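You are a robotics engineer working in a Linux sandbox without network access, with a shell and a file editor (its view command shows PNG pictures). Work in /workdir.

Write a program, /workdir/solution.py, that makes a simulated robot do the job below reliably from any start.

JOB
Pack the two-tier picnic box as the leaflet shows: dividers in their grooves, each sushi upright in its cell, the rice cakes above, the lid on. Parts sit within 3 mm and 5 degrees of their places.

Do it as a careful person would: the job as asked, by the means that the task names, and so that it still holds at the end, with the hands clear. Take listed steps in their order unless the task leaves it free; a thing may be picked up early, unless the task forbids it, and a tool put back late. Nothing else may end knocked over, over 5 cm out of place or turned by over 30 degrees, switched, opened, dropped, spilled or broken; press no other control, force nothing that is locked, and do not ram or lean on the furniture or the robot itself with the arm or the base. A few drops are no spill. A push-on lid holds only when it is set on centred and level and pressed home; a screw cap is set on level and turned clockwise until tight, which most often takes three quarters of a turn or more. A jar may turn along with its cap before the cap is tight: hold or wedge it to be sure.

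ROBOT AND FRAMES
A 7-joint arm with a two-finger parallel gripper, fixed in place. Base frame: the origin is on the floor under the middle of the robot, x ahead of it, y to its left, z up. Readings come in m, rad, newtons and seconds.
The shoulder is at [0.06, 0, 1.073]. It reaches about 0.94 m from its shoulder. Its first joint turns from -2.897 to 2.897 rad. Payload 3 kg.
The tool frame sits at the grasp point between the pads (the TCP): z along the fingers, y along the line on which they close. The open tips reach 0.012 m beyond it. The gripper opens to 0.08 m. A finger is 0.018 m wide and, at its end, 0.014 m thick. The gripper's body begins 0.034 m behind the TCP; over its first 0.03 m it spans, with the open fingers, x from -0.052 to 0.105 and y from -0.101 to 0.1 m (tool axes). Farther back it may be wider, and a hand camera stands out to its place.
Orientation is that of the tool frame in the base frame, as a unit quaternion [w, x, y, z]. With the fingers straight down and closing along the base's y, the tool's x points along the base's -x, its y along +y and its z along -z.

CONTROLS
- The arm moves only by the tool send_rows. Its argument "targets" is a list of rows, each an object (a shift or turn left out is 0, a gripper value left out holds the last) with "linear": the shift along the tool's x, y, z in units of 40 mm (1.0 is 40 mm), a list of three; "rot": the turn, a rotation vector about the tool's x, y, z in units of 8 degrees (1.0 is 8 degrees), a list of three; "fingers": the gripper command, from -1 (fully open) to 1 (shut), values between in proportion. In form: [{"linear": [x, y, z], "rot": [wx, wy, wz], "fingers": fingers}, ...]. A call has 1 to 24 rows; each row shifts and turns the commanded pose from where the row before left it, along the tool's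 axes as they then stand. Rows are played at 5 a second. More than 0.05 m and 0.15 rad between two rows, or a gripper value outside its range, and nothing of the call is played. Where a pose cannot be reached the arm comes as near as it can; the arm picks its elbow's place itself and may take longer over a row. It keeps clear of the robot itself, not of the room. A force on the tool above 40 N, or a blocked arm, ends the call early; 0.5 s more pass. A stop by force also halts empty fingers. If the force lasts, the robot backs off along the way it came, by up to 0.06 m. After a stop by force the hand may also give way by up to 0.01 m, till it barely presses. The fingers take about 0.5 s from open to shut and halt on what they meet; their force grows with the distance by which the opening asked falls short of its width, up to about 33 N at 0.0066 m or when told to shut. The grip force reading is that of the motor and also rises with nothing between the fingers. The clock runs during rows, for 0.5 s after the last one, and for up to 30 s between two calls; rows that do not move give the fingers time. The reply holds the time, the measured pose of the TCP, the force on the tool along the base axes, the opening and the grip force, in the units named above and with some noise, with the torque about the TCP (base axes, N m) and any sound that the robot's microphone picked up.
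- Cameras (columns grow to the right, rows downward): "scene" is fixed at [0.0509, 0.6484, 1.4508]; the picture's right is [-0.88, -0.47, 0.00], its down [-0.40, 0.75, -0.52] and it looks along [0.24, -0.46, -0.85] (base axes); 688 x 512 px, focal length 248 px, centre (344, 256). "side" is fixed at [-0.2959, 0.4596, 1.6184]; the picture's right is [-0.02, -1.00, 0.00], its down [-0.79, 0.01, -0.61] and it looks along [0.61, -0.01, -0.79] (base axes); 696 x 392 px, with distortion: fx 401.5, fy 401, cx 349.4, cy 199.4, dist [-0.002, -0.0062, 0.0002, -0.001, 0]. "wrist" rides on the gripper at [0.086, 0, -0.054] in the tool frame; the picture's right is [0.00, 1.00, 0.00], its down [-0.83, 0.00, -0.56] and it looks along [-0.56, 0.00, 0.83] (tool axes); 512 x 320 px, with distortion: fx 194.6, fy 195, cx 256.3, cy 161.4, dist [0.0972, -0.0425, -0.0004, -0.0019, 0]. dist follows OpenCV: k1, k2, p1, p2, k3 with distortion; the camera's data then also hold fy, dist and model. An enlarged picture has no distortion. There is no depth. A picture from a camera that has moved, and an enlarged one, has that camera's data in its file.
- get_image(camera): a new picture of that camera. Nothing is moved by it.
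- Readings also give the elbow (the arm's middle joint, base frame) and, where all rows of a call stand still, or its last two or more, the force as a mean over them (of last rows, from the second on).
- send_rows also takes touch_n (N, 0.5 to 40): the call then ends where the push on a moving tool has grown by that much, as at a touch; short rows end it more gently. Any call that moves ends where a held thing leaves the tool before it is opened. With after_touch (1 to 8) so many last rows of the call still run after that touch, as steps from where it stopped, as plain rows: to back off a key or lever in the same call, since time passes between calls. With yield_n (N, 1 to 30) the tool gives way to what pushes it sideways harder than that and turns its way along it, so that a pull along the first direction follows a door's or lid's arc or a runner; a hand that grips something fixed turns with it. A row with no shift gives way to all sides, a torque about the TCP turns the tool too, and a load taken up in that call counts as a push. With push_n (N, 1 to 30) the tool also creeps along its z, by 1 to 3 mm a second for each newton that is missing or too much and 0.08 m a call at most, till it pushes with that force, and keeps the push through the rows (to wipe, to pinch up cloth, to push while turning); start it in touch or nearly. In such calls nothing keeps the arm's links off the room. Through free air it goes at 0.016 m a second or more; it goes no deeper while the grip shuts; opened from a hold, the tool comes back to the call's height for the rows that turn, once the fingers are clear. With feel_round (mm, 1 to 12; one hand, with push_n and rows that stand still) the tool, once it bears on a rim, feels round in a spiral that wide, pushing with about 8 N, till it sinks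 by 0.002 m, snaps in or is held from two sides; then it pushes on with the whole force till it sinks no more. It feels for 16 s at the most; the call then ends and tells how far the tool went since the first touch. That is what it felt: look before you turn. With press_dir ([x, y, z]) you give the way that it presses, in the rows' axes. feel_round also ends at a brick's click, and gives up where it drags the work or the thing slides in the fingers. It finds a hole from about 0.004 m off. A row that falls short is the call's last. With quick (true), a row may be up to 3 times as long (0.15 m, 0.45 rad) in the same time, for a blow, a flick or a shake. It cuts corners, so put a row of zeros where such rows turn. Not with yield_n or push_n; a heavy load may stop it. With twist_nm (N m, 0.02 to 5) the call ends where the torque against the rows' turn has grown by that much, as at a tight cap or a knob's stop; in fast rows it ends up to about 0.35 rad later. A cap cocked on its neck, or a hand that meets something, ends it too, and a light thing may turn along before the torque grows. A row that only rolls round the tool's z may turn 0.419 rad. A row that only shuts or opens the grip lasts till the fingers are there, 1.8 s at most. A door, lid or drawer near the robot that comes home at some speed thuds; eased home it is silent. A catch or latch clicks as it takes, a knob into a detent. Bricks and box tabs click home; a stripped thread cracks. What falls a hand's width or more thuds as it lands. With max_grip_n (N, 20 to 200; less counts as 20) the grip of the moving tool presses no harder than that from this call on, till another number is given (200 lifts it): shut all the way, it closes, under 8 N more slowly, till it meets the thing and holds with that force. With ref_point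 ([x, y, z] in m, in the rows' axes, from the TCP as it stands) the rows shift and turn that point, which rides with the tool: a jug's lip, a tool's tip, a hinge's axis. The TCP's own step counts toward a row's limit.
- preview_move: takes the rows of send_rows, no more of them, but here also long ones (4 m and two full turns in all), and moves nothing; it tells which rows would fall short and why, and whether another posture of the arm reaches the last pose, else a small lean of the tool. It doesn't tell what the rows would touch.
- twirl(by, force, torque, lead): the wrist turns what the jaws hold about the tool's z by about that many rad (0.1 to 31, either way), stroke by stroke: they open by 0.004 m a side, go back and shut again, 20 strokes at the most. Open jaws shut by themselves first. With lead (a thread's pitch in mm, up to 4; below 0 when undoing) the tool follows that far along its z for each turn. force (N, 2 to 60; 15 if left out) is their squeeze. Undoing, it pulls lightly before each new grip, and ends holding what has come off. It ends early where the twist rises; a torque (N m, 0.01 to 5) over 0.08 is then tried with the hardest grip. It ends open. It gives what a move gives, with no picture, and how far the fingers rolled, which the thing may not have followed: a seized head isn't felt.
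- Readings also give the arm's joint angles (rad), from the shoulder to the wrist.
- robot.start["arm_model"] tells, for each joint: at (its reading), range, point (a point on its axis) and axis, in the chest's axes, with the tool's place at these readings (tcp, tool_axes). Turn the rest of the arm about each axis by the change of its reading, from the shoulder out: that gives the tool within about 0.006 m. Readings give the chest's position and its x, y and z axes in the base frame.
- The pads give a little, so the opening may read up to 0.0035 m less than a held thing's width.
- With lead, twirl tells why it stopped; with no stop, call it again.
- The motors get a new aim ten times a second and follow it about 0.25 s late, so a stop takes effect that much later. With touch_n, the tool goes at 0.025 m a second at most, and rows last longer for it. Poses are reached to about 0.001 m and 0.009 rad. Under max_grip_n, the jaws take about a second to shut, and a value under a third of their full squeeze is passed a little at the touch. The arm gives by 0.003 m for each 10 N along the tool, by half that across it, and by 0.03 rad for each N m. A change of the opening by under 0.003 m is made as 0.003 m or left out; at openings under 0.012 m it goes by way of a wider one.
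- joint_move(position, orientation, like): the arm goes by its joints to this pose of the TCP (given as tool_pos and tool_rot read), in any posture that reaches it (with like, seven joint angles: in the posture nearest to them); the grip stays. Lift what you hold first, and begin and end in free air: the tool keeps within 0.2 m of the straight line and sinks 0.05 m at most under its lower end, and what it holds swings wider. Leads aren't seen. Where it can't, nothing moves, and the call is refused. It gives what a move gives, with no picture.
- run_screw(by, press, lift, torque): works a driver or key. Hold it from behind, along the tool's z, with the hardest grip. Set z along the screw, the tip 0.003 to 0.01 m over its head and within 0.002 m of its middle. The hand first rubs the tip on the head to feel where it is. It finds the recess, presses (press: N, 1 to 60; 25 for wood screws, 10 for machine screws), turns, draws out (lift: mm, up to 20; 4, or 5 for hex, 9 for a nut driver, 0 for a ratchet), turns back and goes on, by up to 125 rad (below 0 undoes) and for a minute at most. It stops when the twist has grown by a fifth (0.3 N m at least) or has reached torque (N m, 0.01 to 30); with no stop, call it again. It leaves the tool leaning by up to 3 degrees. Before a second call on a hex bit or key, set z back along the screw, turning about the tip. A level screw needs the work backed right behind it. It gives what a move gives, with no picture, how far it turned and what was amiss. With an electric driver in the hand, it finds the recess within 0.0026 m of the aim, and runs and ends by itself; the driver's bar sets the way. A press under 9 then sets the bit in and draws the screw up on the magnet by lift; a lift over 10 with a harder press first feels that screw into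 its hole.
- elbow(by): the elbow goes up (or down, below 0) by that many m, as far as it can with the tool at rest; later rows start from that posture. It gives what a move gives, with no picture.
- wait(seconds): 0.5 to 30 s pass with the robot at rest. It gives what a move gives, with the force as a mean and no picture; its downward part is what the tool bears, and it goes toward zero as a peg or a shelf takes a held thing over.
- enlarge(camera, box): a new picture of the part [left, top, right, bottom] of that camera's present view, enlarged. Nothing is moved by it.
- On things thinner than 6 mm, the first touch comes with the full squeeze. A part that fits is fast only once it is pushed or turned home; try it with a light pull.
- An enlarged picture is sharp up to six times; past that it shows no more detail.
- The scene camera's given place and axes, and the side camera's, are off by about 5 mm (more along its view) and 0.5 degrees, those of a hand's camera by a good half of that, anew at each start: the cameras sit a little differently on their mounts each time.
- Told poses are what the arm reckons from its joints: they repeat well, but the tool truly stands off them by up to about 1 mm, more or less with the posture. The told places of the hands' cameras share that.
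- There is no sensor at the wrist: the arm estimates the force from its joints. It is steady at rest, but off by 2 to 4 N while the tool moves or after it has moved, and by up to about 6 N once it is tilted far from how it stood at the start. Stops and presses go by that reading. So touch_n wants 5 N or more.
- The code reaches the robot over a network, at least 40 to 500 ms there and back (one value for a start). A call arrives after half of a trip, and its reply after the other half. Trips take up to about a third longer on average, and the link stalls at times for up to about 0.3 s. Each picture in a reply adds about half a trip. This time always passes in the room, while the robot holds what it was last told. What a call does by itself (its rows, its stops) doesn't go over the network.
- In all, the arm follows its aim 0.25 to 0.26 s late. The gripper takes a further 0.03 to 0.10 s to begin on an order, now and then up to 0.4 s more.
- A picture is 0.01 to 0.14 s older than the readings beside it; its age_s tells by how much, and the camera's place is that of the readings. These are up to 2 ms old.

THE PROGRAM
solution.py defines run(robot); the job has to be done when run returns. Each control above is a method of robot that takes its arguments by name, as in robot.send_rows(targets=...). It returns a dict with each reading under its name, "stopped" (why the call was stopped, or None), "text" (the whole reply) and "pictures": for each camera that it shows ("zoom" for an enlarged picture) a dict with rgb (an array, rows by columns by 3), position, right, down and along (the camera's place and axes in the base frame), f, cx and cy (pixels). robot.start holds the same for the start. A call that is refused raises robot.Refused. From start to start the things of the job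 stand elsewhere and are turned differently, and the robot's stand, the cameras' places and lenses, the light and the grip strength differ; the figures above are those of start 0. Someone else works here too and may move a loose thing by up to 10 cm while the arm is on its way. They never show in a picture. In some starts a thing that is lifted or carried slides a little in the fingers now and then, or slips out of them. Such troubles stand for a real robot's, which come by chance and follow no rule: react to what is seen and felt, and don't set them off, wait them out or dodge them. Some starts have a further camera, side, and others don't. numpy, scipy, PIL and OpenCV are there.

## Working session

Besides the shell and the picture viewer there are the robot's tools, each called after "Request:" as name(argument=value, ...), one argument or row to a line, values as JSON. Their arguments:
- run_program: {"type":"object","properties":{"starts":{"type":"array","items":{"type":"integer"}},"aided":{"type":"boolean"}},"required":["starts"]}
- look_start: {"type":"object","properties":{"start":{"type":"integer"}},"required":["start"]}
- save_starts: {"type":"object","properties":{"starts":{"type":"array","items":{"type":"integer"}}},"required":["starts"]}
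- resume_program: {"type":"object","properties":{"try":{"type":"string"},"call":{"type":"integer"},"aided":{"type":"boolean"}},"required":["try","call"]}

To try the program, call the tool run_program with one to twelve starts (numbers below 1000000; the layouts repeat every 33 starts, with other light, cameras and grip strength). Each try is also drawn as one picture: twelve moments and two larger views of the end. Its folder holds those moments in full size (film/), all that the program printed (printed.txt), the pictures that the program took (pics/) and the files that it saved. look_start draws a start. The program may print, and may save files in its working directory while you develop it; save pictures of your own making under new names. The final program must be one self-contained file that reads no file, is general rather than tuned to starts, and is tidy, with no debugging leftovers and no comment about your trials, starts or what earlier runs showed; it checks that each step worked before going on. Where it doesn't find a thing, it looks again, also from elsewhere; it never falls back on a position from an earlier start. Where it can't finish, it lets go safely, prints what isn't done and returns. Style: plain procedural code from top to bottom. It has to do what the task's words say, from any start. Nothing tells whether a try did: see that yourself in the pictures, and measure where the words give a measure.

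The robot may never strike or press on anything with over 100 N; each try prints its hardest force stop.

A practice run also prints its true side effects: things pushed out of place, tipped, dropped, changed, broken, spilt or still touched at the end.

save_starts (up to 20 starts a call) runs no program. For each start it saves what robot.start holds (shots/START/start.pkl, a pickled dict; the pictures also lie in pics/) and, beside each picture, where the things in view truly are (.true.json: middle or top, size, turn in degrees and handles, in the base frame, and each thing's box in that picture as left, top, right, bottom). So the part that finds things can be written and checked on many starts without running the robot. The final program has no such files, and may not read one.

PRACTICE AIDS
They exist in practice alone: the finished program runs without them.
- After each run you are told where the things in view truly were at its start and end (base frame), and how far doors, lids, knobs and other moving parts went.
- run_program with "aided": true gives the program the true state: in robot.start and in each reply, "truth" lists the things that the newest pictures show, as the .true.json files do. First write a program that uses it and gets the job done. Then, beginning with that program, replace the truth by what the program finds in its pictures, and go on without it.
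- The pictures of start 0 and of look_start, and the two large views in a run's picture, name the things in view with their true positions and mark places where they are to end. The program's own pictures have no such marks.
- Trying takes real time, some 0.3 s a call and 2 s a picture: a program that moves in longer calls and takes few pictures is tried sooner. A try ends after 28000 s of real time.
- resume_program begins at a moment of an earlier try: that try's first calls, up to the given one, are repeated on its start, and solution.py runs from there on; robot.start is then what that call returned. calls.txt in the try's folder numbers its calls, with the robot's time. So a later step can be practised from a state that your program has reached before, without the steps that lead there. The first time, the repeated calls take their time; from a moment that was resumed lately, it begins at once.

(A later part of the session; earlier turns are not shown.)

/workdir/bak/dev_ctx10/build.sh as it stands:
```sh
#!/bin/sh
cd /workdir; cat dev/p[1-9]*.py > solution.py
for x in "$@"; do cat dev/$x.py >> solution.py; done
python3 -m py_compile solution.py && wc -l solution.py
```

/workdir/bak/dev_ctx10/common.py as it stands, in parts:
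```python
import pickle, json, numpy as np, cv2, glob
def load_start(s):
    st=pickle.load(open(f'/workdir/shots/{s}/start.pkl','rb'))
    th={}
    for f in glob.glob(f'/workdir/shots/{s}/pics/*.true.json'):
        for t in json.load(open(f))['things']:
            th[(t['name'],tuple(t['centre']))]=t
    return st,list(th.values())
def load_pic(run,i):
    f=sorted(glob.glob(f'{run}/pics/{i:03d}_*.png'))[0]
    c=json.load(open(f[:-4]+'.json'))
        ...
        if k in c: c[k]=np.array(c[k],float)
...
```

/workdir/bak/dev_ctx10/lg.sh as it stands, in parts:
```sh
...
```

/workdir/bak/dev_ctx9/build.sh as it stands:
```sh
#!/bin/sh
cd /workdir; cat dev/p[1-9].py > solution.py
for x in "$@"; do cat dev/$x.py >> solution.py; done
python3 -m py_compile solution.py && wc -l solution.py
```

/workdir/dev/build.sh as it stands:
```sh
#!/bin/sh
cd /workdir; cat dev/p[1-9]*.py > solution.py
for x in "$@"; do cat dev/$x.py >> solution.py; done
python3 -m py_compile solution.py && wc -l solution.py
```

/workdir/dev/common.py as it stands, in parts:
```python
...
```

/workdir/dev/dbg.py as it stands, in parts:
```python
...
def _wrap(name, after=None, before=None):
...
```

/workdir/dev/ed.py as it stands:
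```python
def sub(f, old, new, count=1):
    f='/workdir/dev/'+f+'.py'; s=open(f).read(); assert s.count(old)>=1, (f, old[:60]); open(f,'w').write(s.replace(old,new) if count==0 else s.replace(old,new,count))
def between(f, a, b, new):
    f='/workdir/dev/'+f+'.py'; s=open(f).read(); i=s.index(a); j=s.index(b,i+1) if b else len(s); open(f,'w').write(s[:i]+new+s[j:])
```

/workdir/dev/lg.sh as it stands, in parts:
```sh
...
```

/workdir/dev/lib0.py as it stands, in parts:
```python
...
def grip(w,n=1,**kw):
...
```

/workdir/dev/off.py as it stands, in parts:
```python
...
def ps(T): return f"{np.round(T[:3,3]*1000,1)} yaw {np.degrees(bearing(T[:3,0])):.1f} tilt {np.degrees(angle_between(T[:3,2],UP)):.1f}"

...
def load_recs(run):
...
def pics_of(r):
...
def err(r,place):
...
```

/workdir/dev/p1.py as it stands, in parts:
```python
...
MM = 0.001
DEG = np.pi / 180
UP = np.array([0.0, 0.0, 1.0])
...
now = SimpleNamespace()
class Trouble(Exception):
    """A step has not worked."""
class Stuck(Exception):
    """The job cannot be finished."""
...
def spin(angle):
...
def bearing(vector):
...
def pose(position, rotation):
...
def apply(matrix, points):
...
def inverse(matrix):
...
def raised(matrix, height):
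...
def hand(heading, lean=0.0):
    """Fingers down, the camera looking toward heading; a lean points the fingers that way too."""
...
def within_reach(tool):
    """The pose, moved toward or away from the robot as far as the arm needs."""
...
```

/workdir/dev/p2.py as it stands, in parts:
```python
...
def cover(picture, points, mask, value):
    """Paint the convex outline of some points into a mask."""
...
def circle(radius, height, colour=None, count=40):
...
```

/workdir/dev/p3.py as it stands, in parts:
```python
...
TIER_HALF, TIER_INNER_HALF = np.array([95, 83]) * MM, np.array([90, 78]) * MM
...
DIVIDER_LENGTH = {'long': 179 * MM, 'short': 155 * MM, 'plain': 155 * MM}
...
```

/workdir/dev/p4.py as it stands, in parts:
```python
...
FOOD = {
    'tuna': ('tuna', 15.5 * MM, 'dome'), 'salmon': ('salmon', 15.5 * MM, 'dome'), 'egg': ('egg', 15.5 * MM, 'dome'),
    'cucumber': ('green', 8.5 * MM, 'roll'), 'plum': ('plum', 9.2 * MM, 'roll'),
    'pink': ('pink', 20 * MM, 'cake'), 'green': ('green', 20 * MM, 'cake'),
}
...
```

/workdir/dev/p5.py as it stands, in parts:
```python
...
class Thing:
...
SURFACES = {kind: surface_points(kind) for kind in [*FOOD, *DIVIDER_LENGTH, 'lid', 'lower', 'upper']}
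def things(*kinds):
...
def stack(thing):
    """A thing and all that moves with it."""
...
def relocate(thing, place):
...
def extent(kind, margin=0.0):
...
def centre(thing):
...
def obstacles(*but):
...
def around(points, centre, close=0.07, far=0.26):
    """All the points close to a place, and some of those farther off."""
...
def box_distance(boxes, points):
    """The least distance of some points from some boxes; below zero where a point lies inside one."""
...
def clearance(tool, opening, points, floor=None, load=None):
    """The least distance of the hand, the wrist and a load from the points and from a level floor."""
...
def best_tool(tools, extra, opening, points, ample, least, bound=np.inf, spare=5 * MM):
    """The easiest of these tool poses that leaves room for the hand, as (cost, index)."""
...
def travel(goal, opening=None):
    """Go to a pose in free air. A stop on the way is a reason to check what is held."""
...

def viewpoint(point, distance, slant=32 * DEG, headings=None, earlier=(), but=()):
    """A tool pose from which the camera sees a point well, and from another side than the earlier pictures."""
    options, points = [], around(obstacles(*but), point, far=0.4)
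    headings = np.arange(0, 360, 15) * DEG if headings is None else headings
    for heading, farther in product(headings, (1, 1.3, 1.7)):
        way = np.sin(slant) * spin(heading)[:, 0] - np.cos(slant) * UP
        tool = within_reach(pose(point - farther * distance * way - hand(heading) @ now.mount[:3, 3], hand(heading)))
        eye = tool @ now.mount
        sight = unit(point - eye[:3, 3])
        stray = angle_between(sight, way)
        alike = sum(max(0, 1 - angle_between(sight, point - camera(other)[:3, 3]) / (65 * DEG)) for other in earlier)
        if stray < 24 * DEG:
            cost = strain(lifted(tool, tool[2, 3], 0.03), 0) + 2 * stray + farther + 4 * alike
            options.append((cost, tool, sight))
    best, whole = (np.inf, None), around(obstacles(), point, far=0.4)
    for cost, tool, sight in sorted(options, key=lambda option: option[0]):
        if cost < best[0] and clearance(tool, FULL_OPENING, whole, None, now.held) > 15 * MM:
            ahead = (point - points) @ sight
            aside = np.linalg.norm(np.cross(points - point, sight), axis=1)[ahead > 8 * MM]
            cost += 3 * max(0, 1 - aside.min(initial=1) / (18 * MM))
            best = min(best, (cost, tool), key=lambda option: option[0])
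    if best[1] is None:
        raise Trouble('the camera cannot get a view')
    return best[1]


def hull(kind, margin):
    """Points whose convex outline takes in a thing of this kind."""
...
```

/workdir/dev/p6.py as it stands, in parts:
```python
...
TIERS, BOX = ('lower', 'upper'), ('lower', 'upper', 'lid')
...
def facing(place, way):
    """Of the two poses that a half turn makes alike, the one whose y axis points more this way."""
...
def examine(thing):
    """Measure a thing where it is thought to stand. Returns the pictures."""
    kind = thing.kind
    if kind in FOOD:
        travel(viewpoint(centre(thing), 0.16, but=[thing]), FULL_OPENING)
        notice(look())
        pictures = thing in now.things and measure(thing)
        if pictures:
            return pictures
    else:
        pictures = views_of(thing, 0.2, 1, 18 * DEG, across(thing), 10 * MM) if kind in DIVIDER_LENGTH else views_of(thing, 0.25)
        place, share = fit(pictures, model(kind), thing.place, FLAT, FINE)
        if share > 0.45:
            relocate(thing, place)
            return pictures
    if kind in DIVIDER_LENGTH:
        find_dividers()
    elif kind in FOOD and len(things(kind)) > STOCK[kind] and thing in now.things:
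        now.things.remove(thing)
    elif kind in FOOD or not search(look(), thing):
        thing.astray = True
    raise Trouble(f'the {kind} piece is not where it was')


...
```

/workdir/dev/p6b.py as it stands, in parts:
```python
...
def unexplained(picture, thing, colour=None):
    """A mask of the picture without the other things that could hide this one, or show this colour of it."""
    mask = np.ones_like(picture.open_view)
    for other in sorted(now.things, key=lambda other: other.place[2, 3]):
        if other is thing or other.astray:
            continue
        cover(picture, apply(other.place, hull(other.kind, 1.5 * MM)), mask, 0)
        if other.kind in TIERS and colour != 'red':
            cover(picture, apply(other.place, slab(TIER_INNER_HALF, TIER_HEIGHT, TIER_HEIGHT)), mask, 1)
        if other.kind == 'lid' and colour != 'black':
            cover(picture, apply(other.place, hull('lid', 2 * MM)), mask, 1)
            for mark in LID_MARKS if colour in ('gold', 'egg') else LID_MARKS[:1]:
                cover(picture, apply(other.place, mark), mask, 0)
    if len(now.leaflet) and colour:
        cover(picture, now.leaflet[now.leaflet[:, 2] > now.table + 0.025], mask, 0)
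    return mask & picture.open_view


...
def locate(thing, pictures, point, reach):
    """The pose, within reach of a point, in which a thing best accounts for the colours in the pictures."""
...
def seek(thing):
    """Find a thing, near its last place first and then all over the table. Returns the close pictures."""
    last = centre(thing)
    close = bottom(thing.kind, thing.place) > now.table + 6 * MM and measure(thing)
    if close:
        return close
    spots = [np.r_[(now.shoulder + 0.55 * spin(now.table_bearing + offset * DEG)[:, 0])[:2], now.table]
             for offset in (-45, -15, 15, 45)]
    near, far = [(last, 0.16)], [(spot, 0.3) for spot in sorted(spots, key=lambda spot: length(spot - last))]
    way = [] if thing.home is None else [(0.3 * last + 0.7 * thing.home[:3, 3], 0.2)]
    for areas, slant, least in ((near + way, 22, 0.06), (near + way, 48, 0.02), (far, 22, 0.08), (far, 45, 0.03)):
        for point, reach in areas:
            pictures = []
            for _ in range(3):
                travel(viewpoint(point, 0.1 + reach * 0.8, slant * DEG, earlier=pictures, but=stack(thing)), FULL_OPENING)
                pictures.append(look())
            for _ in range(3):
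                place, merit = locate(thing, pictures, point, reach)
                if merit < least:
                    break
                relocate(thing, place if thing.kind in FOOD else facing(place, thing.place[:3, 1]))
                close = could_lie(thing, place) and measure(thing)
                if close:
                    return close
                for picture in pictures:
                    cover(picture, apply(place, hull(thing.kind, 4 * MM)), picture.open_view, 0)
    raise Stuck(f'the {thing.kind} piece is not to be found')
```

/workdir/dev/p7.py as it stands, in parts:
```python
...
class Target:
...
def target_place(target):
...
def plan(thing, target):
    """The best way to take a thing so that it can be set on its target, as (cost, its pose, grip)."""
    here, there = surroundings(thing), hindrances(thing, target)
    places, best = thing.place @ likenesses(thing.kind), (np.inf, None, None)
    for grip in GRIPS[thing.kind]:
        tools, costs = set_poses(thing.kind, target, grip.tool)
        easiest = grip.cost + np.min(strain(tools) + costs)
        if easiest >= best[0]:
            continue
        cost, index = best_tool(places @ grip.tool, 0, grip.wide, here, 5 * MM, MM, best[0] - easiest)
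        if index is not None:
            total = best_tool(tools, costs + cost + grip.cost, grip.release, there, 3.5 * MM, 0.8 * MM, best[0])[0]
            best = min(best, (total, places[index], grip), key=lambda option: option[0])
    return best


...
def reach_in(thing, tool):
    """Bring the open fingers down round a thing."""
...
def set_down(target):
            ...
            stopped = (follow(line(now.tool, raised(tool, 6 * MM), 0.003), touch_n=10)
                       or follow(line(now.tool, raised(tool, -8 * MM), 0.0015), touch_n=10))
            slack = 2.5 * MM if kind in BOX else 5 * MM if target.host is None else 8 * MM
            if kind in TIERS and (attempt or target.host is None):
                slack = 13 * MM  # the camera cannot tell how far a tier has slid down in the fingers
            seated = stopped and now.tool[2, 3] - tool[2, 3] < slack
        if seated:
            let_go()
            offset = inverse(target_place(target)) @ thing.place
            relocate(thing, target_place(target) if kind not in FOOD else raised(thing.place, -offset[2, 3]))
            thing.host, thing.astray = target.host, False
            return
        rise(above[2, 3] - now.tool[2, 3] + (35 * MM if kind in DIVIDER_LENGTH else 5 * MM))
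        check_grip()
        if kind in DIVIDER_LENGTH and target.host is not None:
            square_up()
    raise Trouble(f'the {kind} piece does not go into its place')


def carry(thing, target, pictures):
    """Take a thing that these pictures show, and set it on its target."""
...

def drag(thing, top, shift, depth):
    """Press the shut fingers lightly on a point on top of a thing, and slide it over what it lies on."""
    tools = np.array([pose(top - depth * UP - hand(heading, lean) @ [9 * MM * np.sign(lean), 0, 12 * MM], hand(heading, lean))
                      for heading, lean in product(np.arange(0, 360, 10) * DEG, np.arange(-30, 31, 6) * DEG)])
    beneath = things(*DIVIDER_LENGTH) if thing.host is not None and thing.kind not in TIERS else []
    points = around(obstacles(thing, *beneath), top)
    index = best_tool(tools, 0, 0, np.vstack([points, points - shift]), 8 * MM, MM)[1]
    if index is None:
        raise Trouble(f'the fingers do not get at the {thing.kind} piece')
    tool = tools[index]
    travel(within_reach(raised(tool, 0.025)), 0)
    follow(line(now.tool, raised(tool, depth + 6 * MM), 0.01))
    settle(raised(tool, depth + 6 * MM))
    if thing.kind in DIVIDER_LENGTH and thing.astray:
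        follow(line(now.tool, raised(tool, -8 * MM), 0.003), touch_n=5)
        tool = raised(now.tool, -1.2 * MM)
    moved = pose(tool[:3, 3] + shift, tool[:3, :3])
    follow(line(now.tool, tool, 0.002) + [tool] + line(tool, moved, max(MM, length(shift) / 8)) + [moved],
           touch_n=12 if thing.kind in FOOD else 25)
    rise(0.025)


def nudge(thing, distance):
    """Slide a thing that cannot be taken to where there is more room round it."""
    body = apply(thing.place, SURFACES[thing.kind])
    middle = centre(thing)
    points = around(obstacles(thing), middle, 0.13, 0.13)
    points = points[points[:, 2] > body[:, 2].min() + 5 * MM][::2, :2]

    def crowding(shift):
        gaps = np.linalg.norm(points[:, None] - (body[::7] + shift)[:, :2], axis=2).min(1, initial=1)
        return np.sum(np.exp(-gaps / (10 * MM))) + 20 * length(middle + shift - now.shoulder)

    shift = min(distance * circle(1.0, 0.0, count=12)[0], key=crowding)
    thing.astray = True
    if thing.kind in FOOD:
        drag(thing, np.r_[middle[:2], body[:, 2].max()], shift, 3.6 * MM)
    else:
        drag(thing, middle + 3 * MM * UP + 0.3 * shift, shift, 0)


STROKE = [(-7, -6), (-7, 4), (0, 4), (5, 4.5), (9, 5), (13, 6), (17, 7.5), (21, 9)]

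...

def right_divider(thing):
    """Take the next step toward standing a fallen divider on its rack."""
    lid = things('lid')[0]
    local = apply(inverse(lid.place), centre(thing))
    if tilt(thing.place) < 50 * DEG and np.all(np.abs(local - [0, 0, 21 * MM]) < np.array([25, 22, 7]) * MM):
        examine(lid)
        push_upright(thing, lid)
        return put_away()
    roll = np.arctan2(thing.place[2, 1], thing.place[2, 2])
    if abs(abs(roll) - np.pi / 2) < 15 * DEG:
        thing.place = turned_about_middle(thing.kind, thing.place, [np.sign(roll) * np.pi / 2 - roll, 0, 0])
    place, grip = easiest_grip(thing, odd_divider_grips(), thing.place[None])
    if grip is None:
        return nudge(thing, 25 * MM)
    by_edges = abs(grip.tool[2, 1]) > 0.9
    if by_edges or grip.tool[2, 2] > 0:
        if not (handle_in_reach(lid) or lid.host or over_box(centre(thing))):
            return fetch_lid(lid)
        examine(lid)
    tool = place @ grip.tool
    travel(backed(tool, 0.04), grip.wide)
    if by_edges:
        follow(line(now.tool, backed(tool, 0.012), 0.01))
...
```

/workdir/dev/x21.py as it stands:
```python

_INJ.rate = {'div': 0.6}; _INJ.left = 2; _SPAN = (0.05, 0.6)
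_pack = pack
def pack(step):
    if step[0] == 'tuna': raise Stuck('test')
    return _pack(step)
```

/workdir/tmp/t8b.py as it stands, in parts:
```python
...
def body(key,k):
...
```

```bash
cd /workdir; sed -n 27,34p dev/p6.py; cat > tmp/e1.py <<'EOF'
import sys; sys.path.insert(0,'/workdir/dev')
from ed import *
sub('p7',"""    relocate(thing, place)
    reach_in(thing, place @ grip.tool)
""","""    relocate(thing, place if thing.kind in FOOD else facing(place, thing.place[:3, 1]))
    reach_in(thing, place @ grip.tool)
""")
sub('p7',"""            offset = inverse(target_place(target)) @ thing.place
            relocate(thing, target_place(target) if kind not in FOOD else raised(thing.place, -offset[2, 3]))
""","""            goal = facing(target_place(target), thing.place[:3, 1]) if kind == 'lower' else target_place(target)
            relocate(thing, raised(thing.place, (goal - thing.place)[2, 3]) if kind in FOOD else goal)
""")
sub('p7',"""            if index is not None:
                best = cost, places[index], grip
""","""            if index is not None and clearance(places[index] @ grip.tool, max(grip.hold, 3 * MM), points) > 0:
                best = cost, places[index], grip
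""")
sub('p7',"""def right_divider(thing):
""","""def make_room(thing):
    \"\"\"Shift the lower tier away from a divider that leans on it; else slide the divider.\"\"\"
    tier = things('lower')[0]
    local = apply(inverse(tier.place), centre(thing))[:2]
    gaps = np.abs(local) - TIER_HALF
    if 0 < gaps.max() < 20 * MM and all(other.kind not in FOOD for other in stack(tier)):
        away = tier.place[:3, :2] @ (-np.sign(local) * (gaps == gaps.max()))
        for shift in np.array([40, 30, 20]) * MM:
            place = pose(tier.place[:3, 3] + shift * away, tier.place[:3, :3])
            free = box_distance(extent('lower')[None], apply(inverse(place), obstacles(*stack(tier)))) > 6 * MM
            if free and plan(tier, Target(None, place))[2] is not None:
                return carry(tier, Target(None, place), examine(tier))
    nudge(thing, 25 * MM)


def right_divider(thing):
""")
sub('p7',"""        return nudge(thing, 25 * MM)
    by_edges""","""        return make_room(thing)
    by_edges""")
sub('p5',"""def viewpoint(point""","""def behind_box(point, eye):
    \"\"\"Whether a tier hides a point on the table from an eye.\"\"\"
    for tier in things(*TIERS):
        sight = apply(inverse(tier.place), np.linspace(point, eye, 60))
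        if np.any(np.abs(sight[0, :2]) > TIER_HALF) and box_distance(extent(tier.kind)[None], sight) < 0:
            return True
    return False


def viewpoint(point""")
sub('p5',"""            cost += 3 * max(0, 1 - aside.min(initial=1) / (18 * MM))
""","""            cost += 3 * max(0, 1 - aside.min(initial=1) / (18 * MM)) + 6 * behind_box(point, apply(tool, now.mount[:3, 3]))
""")
EOF
python3 tmp/e1.py; cat >> dev/dbg.py <<'EOF'
_CAP = 2600
_advance = advance
def advance():
    if _S.t > _CAP: raise Stuck('time cap')
    return _advance()
_wrap('make_room', None, lambda *a: ''); _wrap('fetch_lid', None, lambda *a: '')
EOF
echo "_CAP = 800" >> dev/x21.py; sed -i 's/_INJ.left = 2/_INJ.left = 1/' dev/x21.py; dev/build.sh dbg inj x21
```

```text
def over_box(point):
    """Whether a point lies within the outline of a tier or the lid."""
    return any(np.all(np.abs(apply(inverse(part.place), point)[:2]) < TIER_HALF) for part in things(*BOX))


def notice_box(picture):
    """Note the tiers and the lid in a wide picture: new ones, and those that have been moved."""
    for kinds, places in ((TIERS, spot_tiers(picture)), (('lid',), spot_lids(picture, now.table))):
2572 solution.py
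```

Request:
run_program(
  starts=[0,14],
  aided=true,
)

```text
start 0: the program ran to its end; ended at 461 s after 214 calls; force stops 0; side effects: none; picture: runs/049_start0/film.png
truly, at the start (base frame, m): lower tier middle [0.548, 0.477, 0.767], turned -45.0 degrees; upper tier middle [0.839, 0.325, 0.765], turned -132.0 degrees; picnic box lid middle [0.431, 0.695, 0.754], turned -51.0 degrees; long notched divider middle [0.462, 0.392, 0.756], turned -45.0 degrees; long notched divider middle [0.443, 0.372, 0.756], turned -45.0 degrees; short notched divider middle [0.423, 0.352, 0.756], turned -45.0 degrees; short notched divider middle [0.403, 0.332, 0.756], turned -45.0 degrees; plain divider middle [0.383, 0.313, 0.756], turned -45.0 degrees; salmon sushi middle [0.247, 0.744, 0.754], turned 139.0 degrees; salmon sushi middle [0.061, 0.641, 0.754], turned 1.0 degrees; tuna sushi middle [0.163, 0.491, 0.754], turned -77.0 degrees; tuna sushi middle [0.217, 0.459, 0.754], turned -59.0 degrees; egg sushi middle [0.224, 0.537, 0.764], turned -61.0 degrees; egg sushi middle [0.284, 0.557, 0.764], turned 5.0 degrees; cucumber roll middle [0.238, 0.817, 0.753], turned -75.0 degrees; cucumber roll middle [0.121, 0.552, 0.753], turned -130.0 degrees
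truly, at the end (base frame, m): lower tier middle [0.548, 0.478, 0.767], turned -45.0 degrees; upper tier middle [0.839, 0.325, 0.765], turned -132.0 degrees; picnic box lid middle [0.431, 0.695, 0.754], turned -51.0 degrees; long notched divider middle [0.487, 0.417, 0.754], turned -45.0 degrees; long notched divider middle [0.566, 0.497, 0.762], turned -45.0 degrees; short notched divider middle [0.423, 0.352, 0.756], turned -45.0 degrees; short notched divider middle [0.403, 0.332, 0.756], turned -45.0 degrees; plain divider middle [0.383, 0.313, 0.756], turned -45.0 degrees; salmon sushi middle [0.247, 0.744, 0.754], turned 139.0 degrees; salmon sushi middle [0.061, 0.641, 0.754], turned 1.0 degrees; tuna sushi middle [0.163, 0.491, 0.754], turned -77.0 degrees; tuna sushi middle [0.217, 0.459, 0.754], turned -59.0 degrees; egg sushi middle [0.224, 0.537, 0.764], turned -61.0 degrees; egg sushi middle [0.284, 0.557, 0.764], turned 5.0 degrees; cucumber roll middle [0.238, 0.817, 0.753], turned -75.0 degrees; cucumber roll middle [0.121, 0.552, 0.753], turned -130.0 degrees
Trying again: the long piece is not in the fingers.
Stopped: the long piece is not to be found. Not done: long, short, short, tuna, tuna, salmon, salmon, plum, cucumber, cucumber, egg, egg, upper, plain, pink, pink, green, green, lid.

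start 14: the program ran to its end; ended at 545 s after 336 calls; force stops 0; side effects: none; picture: runs/049_start14/film.png
truly, at the start (base frame, m): lower tier middle [0.664, 0.482, 0.767], turned -62.0 degrees; upper tier middle [0.883, 0.285, 0.765], turned 130.0 degrees; picnic box lid middle [0.423, 0.748, 0.754], turned -49.0 degrees; long notched divider middle [0.533, 0.392, 0.756], turned -45.0 degrees; long notched divider middle [0.513, 0.372, 0.756], turned -45.0 degrees; short notched divider middle [0.494, 0.352, 0.756], turned -45.0 degrees; short notched divider middle [0.474, 0.332, 0.756], turned -45.0 degrees; plain divider middle [0.454, 0.312, 0.756], turned -45.0 degrees; salmon sushi middle [0.147, 0.63, 0.754], turned -137.0 degrees; salmon sushi middle [0.302, 0.603, 0.764], turned -63.0 degrees; tuna sushi middle [0.332, 0.39, 0.754], turned -40.0 degrees; tuna sushi middle [0.238, 0.464, 0.754], turned -104.0 degrees; egg sushi middle [0.436, 0.481, 0.764], turned -70.0 degrees; egg sushi middle [0.541, 0.624, 0.754], turned -19.0 degrees; cucumber roll middle [0.17, 0.698, 0.753], turned 1.0 degrees; cucumber roll middle [0.449, 0.566, 0.753], turned 133.0 degrees
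truly, at the end (base frame, m): lower tier middle [0.643, 0.464, 0.767], turned -60.0 degrees; upper tier middle [0.883, 0.285, 0.765], turned 130.0 degrees; picnic box lid middle [0.423, 0.748, 0.754], turned -49.0 degrees; long notched divider middle [0.532, 0.391, 0.756], turned -45.0 degrees; long notched divider middle [0.568, 0.403, 0.751], turned -60.0 degrees; short notched divider middle [0.494, 0.352, 0.756], turned -45.0 degrees; short notched divider middle [0.474, 0.332, 0.756], turned -45.0 degrees; plain divider middle [0.454, 0.312, 0.756], turned -45.0 degrees; salmon sushi middle [0.147, 0.63, 0.754], turned -137.0 degrees; salmon sushi middle [0.302, 0.603, 0.764], turned -63.0 degrees; tuna sushi middle [0.332, 0.39, 0.754], turned -40.0 degrees; tuna sushi middle [0.238, 0.464, 0.754], turned -104.0 degrees; egg sushi middle [0.436, 0.481, 0.764], turned -70.0 degrees; egg sushi middle [0.541, 0.624, 0.754], turned -19.0 degrees; cucumber roll middle [0.17, 0.698, 0.753], turned 1.0 degrees; cucumber roll middle [0.449, 0.566, 0.753], turned 133.0 degrees
Trying again: the long piece is not in the fingers.
Trying again: the fingers do not get at the long piece.
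Trying again: the fingers do not get at the long piece.
Trying again: the fingers do not get at the long piece.
Trying again: the fingers do not get at the long piece.
Trying again: the fingers do not get at the long piece.
Trying again: the fingers do not get at the long piece.
Trying again: the fingers do not get at the long piece.
Trying again: the fingers do not get at the long piece.
Trying again: the fingers do not get at the long piece.
Trying again: the fingers do not get at the long piece.
Trying again: the fingers do not get at the long piece.
Trying again: the fingers do not get at the long piece.
Trying again: the fingers do not get at the long piece.
Trying again: the fingers do not get at the long piece.
Trying again: the fingers do not get at the long piece.
Trying again: the fingers do not get at the long piece.
Trying again: the fingers do not get at the long piece.
Trying again: the fingers do not get at the long piece.
Trying again: the fingers do not get at the long piece.
Stopped: no headway is made. Not done: long, long, short, short, tuna, tuna, salmon, salmon, plum, cucumber, cucumber, egg, egg, upper, plain, pink, pink, green, green, lid.
```

```bash
cd /workdir; echo "== 0"; dev/lg.sh 049_start0 INJECT 0 16; echo "== 14"; dev/lg.sh 049_start14 INJECT 0 26
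```

```text
== 0
[131 p28] EXP INJECT long 6 11 [522.8 451.7 812.2] y135.0 t0.2
[131 p28] drop_held long
[131 p28] !! the long piece is not in the fingers
[147 p31] locate -> long -0.00 [405.3 344.7 741.9] y-44.4 t49.0 ERR[-75.4 -65.9 -4.3] tilt0 dyaw0.6
[164 p34] locate -> long 0.02 [583.5 236.3 752.3] y-9.2 t115.8 
[179 p37] locate -> long 0.01 [414. 343.4 770.6] y-12.9 t138.4 ERR[-73.7 -81.4 7.8] tilt0 dyaw32.1
[192 p40] locate -> long 0.02 [366.9 332.8 739.3] y138.6 t14.0 ERR[-118.3 -82. -3.2] tilt0 dyaw3.6
[207 p43] locate -> long 0.06 [437.9 114. 772.1] y-17.9 t30.3 
[222 p46] locate -> long 0.03 [448.9 -97.3 766.2] y-50.7 t13.6 
[242 p49] locate -> long 0.01 [382.8 433.3 768.8] y-128.0 t133.9 ERR[-96.8 12.3 6.6] tilt0 dyaw-83.0
[259 p52] locate -> long 0.07 [ 460.5 -373.2 768.5] y-49.1 t121.4 
[276 p55] locate -> long 0.08 [211.1 554.6 770.3] y4.7 t145.2 
[300 p58] locate -> long 0.02 [219.3 516.5 748.2] y-154.4 t17.1 
[300 p58] fit_freely -> long 0.13 [211.2 516.4 767.1] y-161.7 t37.9 
[300 p58] locate -> long 0.03 [236.6 182. 766. ] y-20.1 t18.0 
[321 p61] locate -> long 0.06 [703.8 -59.6 780.5] y-37.0 t167.7 
[339 p64] locate -> long -0.05 [674.2 -94.9 767.8] y55.4 t172.3 
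== 14
[138 p33] EXP INJECT long 7 14 [615.6 442.5 811.4] y123.4 t0.3
[138 p33] drop_held long
[138 p33] !! the long piece is not in the fingers
[153 p36] locate -> long 0.35 [577.2 390.2 765. ] y125.4 t117.7 ERR[ 0.5 -1.6 7.5] tilt43 dyaw0.4
[168 p39] locate -> long 0.27 [567.5 383.7 746.3] y-55.4 t13.1 ERR[-2.9 -3.5 5.8] tilt43 dyaw-0.4
[168 p39] fit_freely -> long 0.80 [573.8 390.4 743. ] y-54.5 t40.8 ERR[-0.4 -0.1 -0.1] tilt43 dyaw0.5
[168 p39] seek -> long t41 tier[ 33 -99 10]
[168 p39] landed -> False
[168 p39] easiest_grip -> None
[168 p39] make_room 
[168 p39] nudge 
[168 p39] drag [-12.5 21.7 0. ] 0.0
[178 p39] STOP send_rows 7 {'touch_n': 5} row 6: o F [-1.1 0.7 2.2]
[202 p42] locate -> long 0.59 [556.4 396.6 750.1] y-59.1 t81.6 ERR[-1.7 -0.2 0.8] tilt87 dyaw0.9
[209 p45] locate -> long 0.52 [573.5 406.1 762.6] y-59.3 t119.0 ERR[-3.2 -2.4 5.8] tilt87 dyaw0.7
[209 p45] fit_freely -> long 0.94 [577.9 408.9 749. ] y-59.3 t84.6 ERR[-0.3 -0. -0.9] tilt87 dyaw0.7
[209 p45] seek -> long t85 tier[ 18 -91 8]
[209 p45] landed -> False
[209 p45] easiest_grip -> None
[209 p45] make_room 
[209 p45] nudge 
[209 p45] drag [ -0. -25. 0.] 0.0
[209 p45] !! the fingers do not get at the long piece
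[220 p48] locate -> long 0.57 [575.3 408.3 754.8] y120.3 t111.3 ERR[-2.1 -0.5 -0.5] tilt87 dyaw0.3
[227 p51] locate -> long 0.52 [556.2 395.5 750.2] y-59.1 t64.3 ERR[-2.9 -1.7 4.3] tilt87 dyaw0.9
[227 p51] fit_freely -> long 0.94 [577.7 408.9 749.2] y-59.4 t84.6 ERR[-0.4 -0.1 -0.7] tilt87 dyaw0.6
[227 p51] seek -> long t85 tier[ 18 -91 9]
```

```bash
cd /workdir; cat tmp/t50.py | head -30; cat > tmp/t84.py <<'EOF'
import sys; sys.path.insert(0,'/workdir/dev')
from off import *
R=load_recs('049_start14')
r=[r for r in R if r['tag']=='free'][0]; P=pics_of(r)
now.things=[Thing(k,p,astray=a) for k,p,a in r['things']]; now.held=None; now.views=[]
th=[t for t in now.things if t.astray][0]; th.place=r['place']
tier=things('lower')[0]
local = apply(inverse(tier.place), centre(th))[:2]; gaps = np.abs(local) - TIER_HALF
away = tier.place[:3, :2] @ (-np.sign(local) * (gaps == gaps.max())); print(local,gaps,away)
for shift in np.array([40,30,20,0])*MM:
    place = pose(tier.place[:3, 3] + shift * away, tier.place[:3, :3])
    print(shift, box_distance(extent('lower')[None], apply(inverse(place), obstacles(*stack(tier)))), box_distance(extent('lower')[None], apply(inverse(place), now.leaflet)), plan(tier,Target(None,place))[0])
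print([(t.kind, round(box_distance(extent('lower')[None], apply(inverse(tier.place)@t.place, SURFACES[t.kind])),3)) for t in now.things if t.kind in (*BOX,*DIVIDER_LENGTH)])
EOF
python3 tmp/t84.py
```

```text
import sys,re,glob,json; sys.path.insert(0,'dev')
from off import *
def world(run):
    R=load_recs(run); now.held=None; now.things=[]; now.packed={}
    L=open(f'runs/{run}/log.txt').read().split('survey ->')[1].split('pack ==')[0]
    for k,p,y in re.findall(r'\n\s+(\w+) \[(.*?)\] y(\S+)',L):
        now.things.append(Thing(k,pose(np.array(p.split(),float)*MM,spin(float(y)*DEG))))
    now.tool=R[-1]['pics'][0]['tool']; return R
if __name__=='__main__':
    R=world('039_start84'); print(now.shoulder)
    tier=things('lower')[0]
    toward, box, options = unit((now.shoulder - centre(tier)) * [1, 1, 0]), extent('lower')[None], []
    fixed = around(obstacles(*stack(tier), *things(*FOOD)), centre(tier), 0.25, 0.25)
    print([round(plan(loose(s[0])[0], step_target(s))[0],1) for s in STEPS[:4]])
    for shift, way, angle in product(np.arange(15, 100, 7.5) * MM, range(-60, 61, 20), range(-25, 26, 5)):
        place = pose(tier.place[:3, 3] + shift * spin(way * DEG) @ toward, spin(angle * DEG) @ tier.place[:3, :3])
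        food = [thing for thing in loose(*FOOD) if box_distance(box, apply(inverse(place), [centre(thing)])) < 28 * MM]
        d=box_distance(box, apply(inverse(place), fixed))
        if d>3*MM:
            old,known=tier.place,now.things; now.things=[t for t in known if t not in food]; relocate(tier,place)
            c=[plan(loose(s[0])[0], step_target(s))[0] for s in STEPS[:4]]; now.things=known; relocate(tier,old)
            if max(c)<99: print(shift*1e3,way,angle,len(food),round(d*1e3,1),np.round(c,1),flush=True)
[ 0.0332 -0.0994] [-0.0618  0.0164] [ 0.8823  0.4706 -0.    ]
0.04 -0.004932530839740698 -0.004932530839740698 0.22305689714829469
0.03 -0.0010059286028788889 -0.0010059286028788889 0.22327918788843878
0.02 0.004463421452485053 0.004463421452485053 0.223507876088279
0.0 -0.0002426025028506168 0.019633233284666273 0.22398556598239105
[('lower', -0.012), ('upper', 0.086), ('lid', 0.152), ('long', 0.017), ('long', -0.0), ('short', 0.074), ('short', 0.102), ('plain', 0.13)]
```

```bash
cd /workdir; cat > tmp/e2.py <<'EOF'
import sys; sys.path.insert(0,'/workdir/dev')
from ed import *
s=open('/workdir/dev/p7.py').read()
a=s.index('def make_room'); b=s.index('def right_divider'); s=s[:a]+s[b:]
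s=s.replace("return make_room(thing)","return nudge(thing, 35 * MM)")
a=s.index('def drag(thing'); b=s.index("    travel(within_reach(raised(tool, 0.025)), 0)")
s=s[:a]+'''def drag_pose(thing, top, shift):
    """The best pose of the shut fingers for sliding a thing by a point on it, or None."""
    tools = np.array([pose(top - hand(heading, lean) @ [9 * MM * np.sign(lean), 0, 12 * MM], hand(heading, lean))
                      for heading, lean in product(np.arange(0, 360, 10) * DEG, np.arange(-30, 31, 6) * DEG)])
    beneath = things(*DIVIDER_LENGTH) if thing.host is not None and thing.kind not in TIERS else []
    points = around(obstacles(thing, *beneath), top)
    index = best_tool(tools, 0, 0, np.vstack([points, points - shift / 2, points - shift]), 8 * MM, MM)[1]
    return None if index is None else tools[index]


def drag(thing, top, shift, depth):
    """Press the shut fingers lightly on a point on top of a thing, and slide it over what it lies on."""
    tool = drag_pose(thing, top - depth * UP, shift)
    if tool is None:
        raise Trouble(f'the fingers do not get at the {thing.kind} piece')
'''+s[b:]
a=s.index("    shift = min(distance * circle(1.0, 0.0, count=12)[0], key=crowding)"); b=s.index("STROKE = ")
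s=s[:a]+'''    ways = circle(1.0, 0.0, count=12)[0] @ spin(bearing(thing.place[:3, 0])).T
    depth, tops = 3.6 * MM, [np.r_[middle[:2], body[:, 2].max()]]
    if thing.kind not in FOOD:
        depth, tops = 0, [middle + (3 * UP + along * ways[0] + aside * ways[3]) * MM
                          for aside, along in product((0, 6, -6), (0, 35, -35, 70, -70))]
    thing.astray = True
    for shift, top in product(sorted(distance * ways, key=crowding)[:4], tops):
        if drag_pose(thing, top - depth * UP, shift) is not None:
            return drag(thing, top, shift, depth)
    raise Trouble(f'the fingers do not get at the {thing.kind} piece')


'''+s[b:]
open('/workdir/dev/p7.py','w').write(s)
sub('p6b',"""        cover(picture, apply(other.place, hull(other.kind, 1.5 * MM)), mask, 0)
""","""        if other.kind not in TIERS or colour != 'gold':
            cover(picture, apply(other.place, hull(other.kind, 1.5 * MM)), mask, 0)
""")
EOF
python3 tmp/e2.py; sed -i "s/_wrap('make_room', None, lambda \*a: ''); //" dev/dbg.py; grep -n "def circle" -A8 dev/p*.py
cat > tmp/t85.py <<'EOF'
import sys; sys.path.insert(0,'/workdir/dev')
from off import *
for run in ('049_start0','048_start14'):
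  R=load_recs(run)
  for r in [r for r in R if r['tag']=='locate'][:3]:
    P=pics_of(r)
    now.things=[Thing(k,p,astray=a) for k,p,a in r['things']]; now.held=None; now.views=[]
    th=[t for t in now.things if t.astray][0]
    pl,m=locate(th,P,r['start'][:3,3],r['reach']); e=err(r,pl); print(run,round(r['share'],2),round(m,2),ps(pl),e and e[0])
R=load_recs('049_start14')
for r in [r for r in R if r['tag']=='free'][:2]:
    P=pics_of(r)
    now.things=[Thing(k,p,astray=a) for k,p,a in r['things']]; now.held=None; now.views=[]
    th=[t for t in now.things if t.astray][0]; th.place=r['place']
    import off
    off.drag=lambda t,top,shift,depth: print('drag',(top-centre(t))*1e3@spin(bearing(t.place[:3,0])),shift*1e3@spin(bearing(t.place[:3,0])))
    t0=time.time(); nudge(th,35*MM); print(time.time()-t0)
EOF
python3 tmp/t85.py
```

```text
dev/p2.py:163:def circle(radius, height, colour=None, count=40):
dev/p2.py-164-    angles = np.arange(count) * 2 * np.pi / count
dev/p2.py-165-    c, s = np.cos(angles), np.sin(angles)
dev/p2.py-166-    return np.c_[radius * c, radius * s, np.full(count, height)], np.c_[-s, c, 0 * c], colour
dev/p2.py-167-
dev/p2.py-168-
dev/p2.py-169-def rectangle(half, height, colour, spacing=4 * MM):
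dev/p2.py-170-    ring = [[half[0] * x, half[1] * y, height] for x, y in ((1, -1), (1, 1), (-1, 1), (-1, -1))]
dev/p2.py-171-    return [edge(ring[i - 1], ring[i], colour, spacing) for i in range(4)]
049_start0 -0.0 0.0 [412.5 356.4 777.1] yaw 160.3 tilt 141.0 [-74.6928 -68.0424  13.8764]
049_start0 0.02 0.45 [486.2 420.3 768.1] yaw -45.2 tilt 175.5 [-1.3269  2.5275  2.3779]
049_start0 0.01 0.17 [496.1 428.8 762.9] yaw -43.8 tilt 137.1 [3.0305 6.5242 0.2388]
048_start14 0.08 0.1 [570.3 413.7 779.5] yaw -61.2 tilt 151.5 [-0.3955  1.4102 16.1122]
048_start14 0.22 0.45 [556.3 402.1 760.3] yaw -63.1 tilt 32.9 [-5.516  -2.0907 17.1684]
048_start14 0.01 0.01 [481.  431.9 750. ] yaw 137.0 tilt 35.0 [-46.8243  44.2881   3.6313]
drag [-35.   0.   3.] [35.  0.  0.]
0.4264857769012451
drag [-70.   0.   3.] [-30.3109 -17.5      0.    ]
0.7752082347869873
```

```bash
cd /workdir; dev/build.sh dbg; cp -r dev bak/dev_ctx11a
```

```text
2538 solution.py
```

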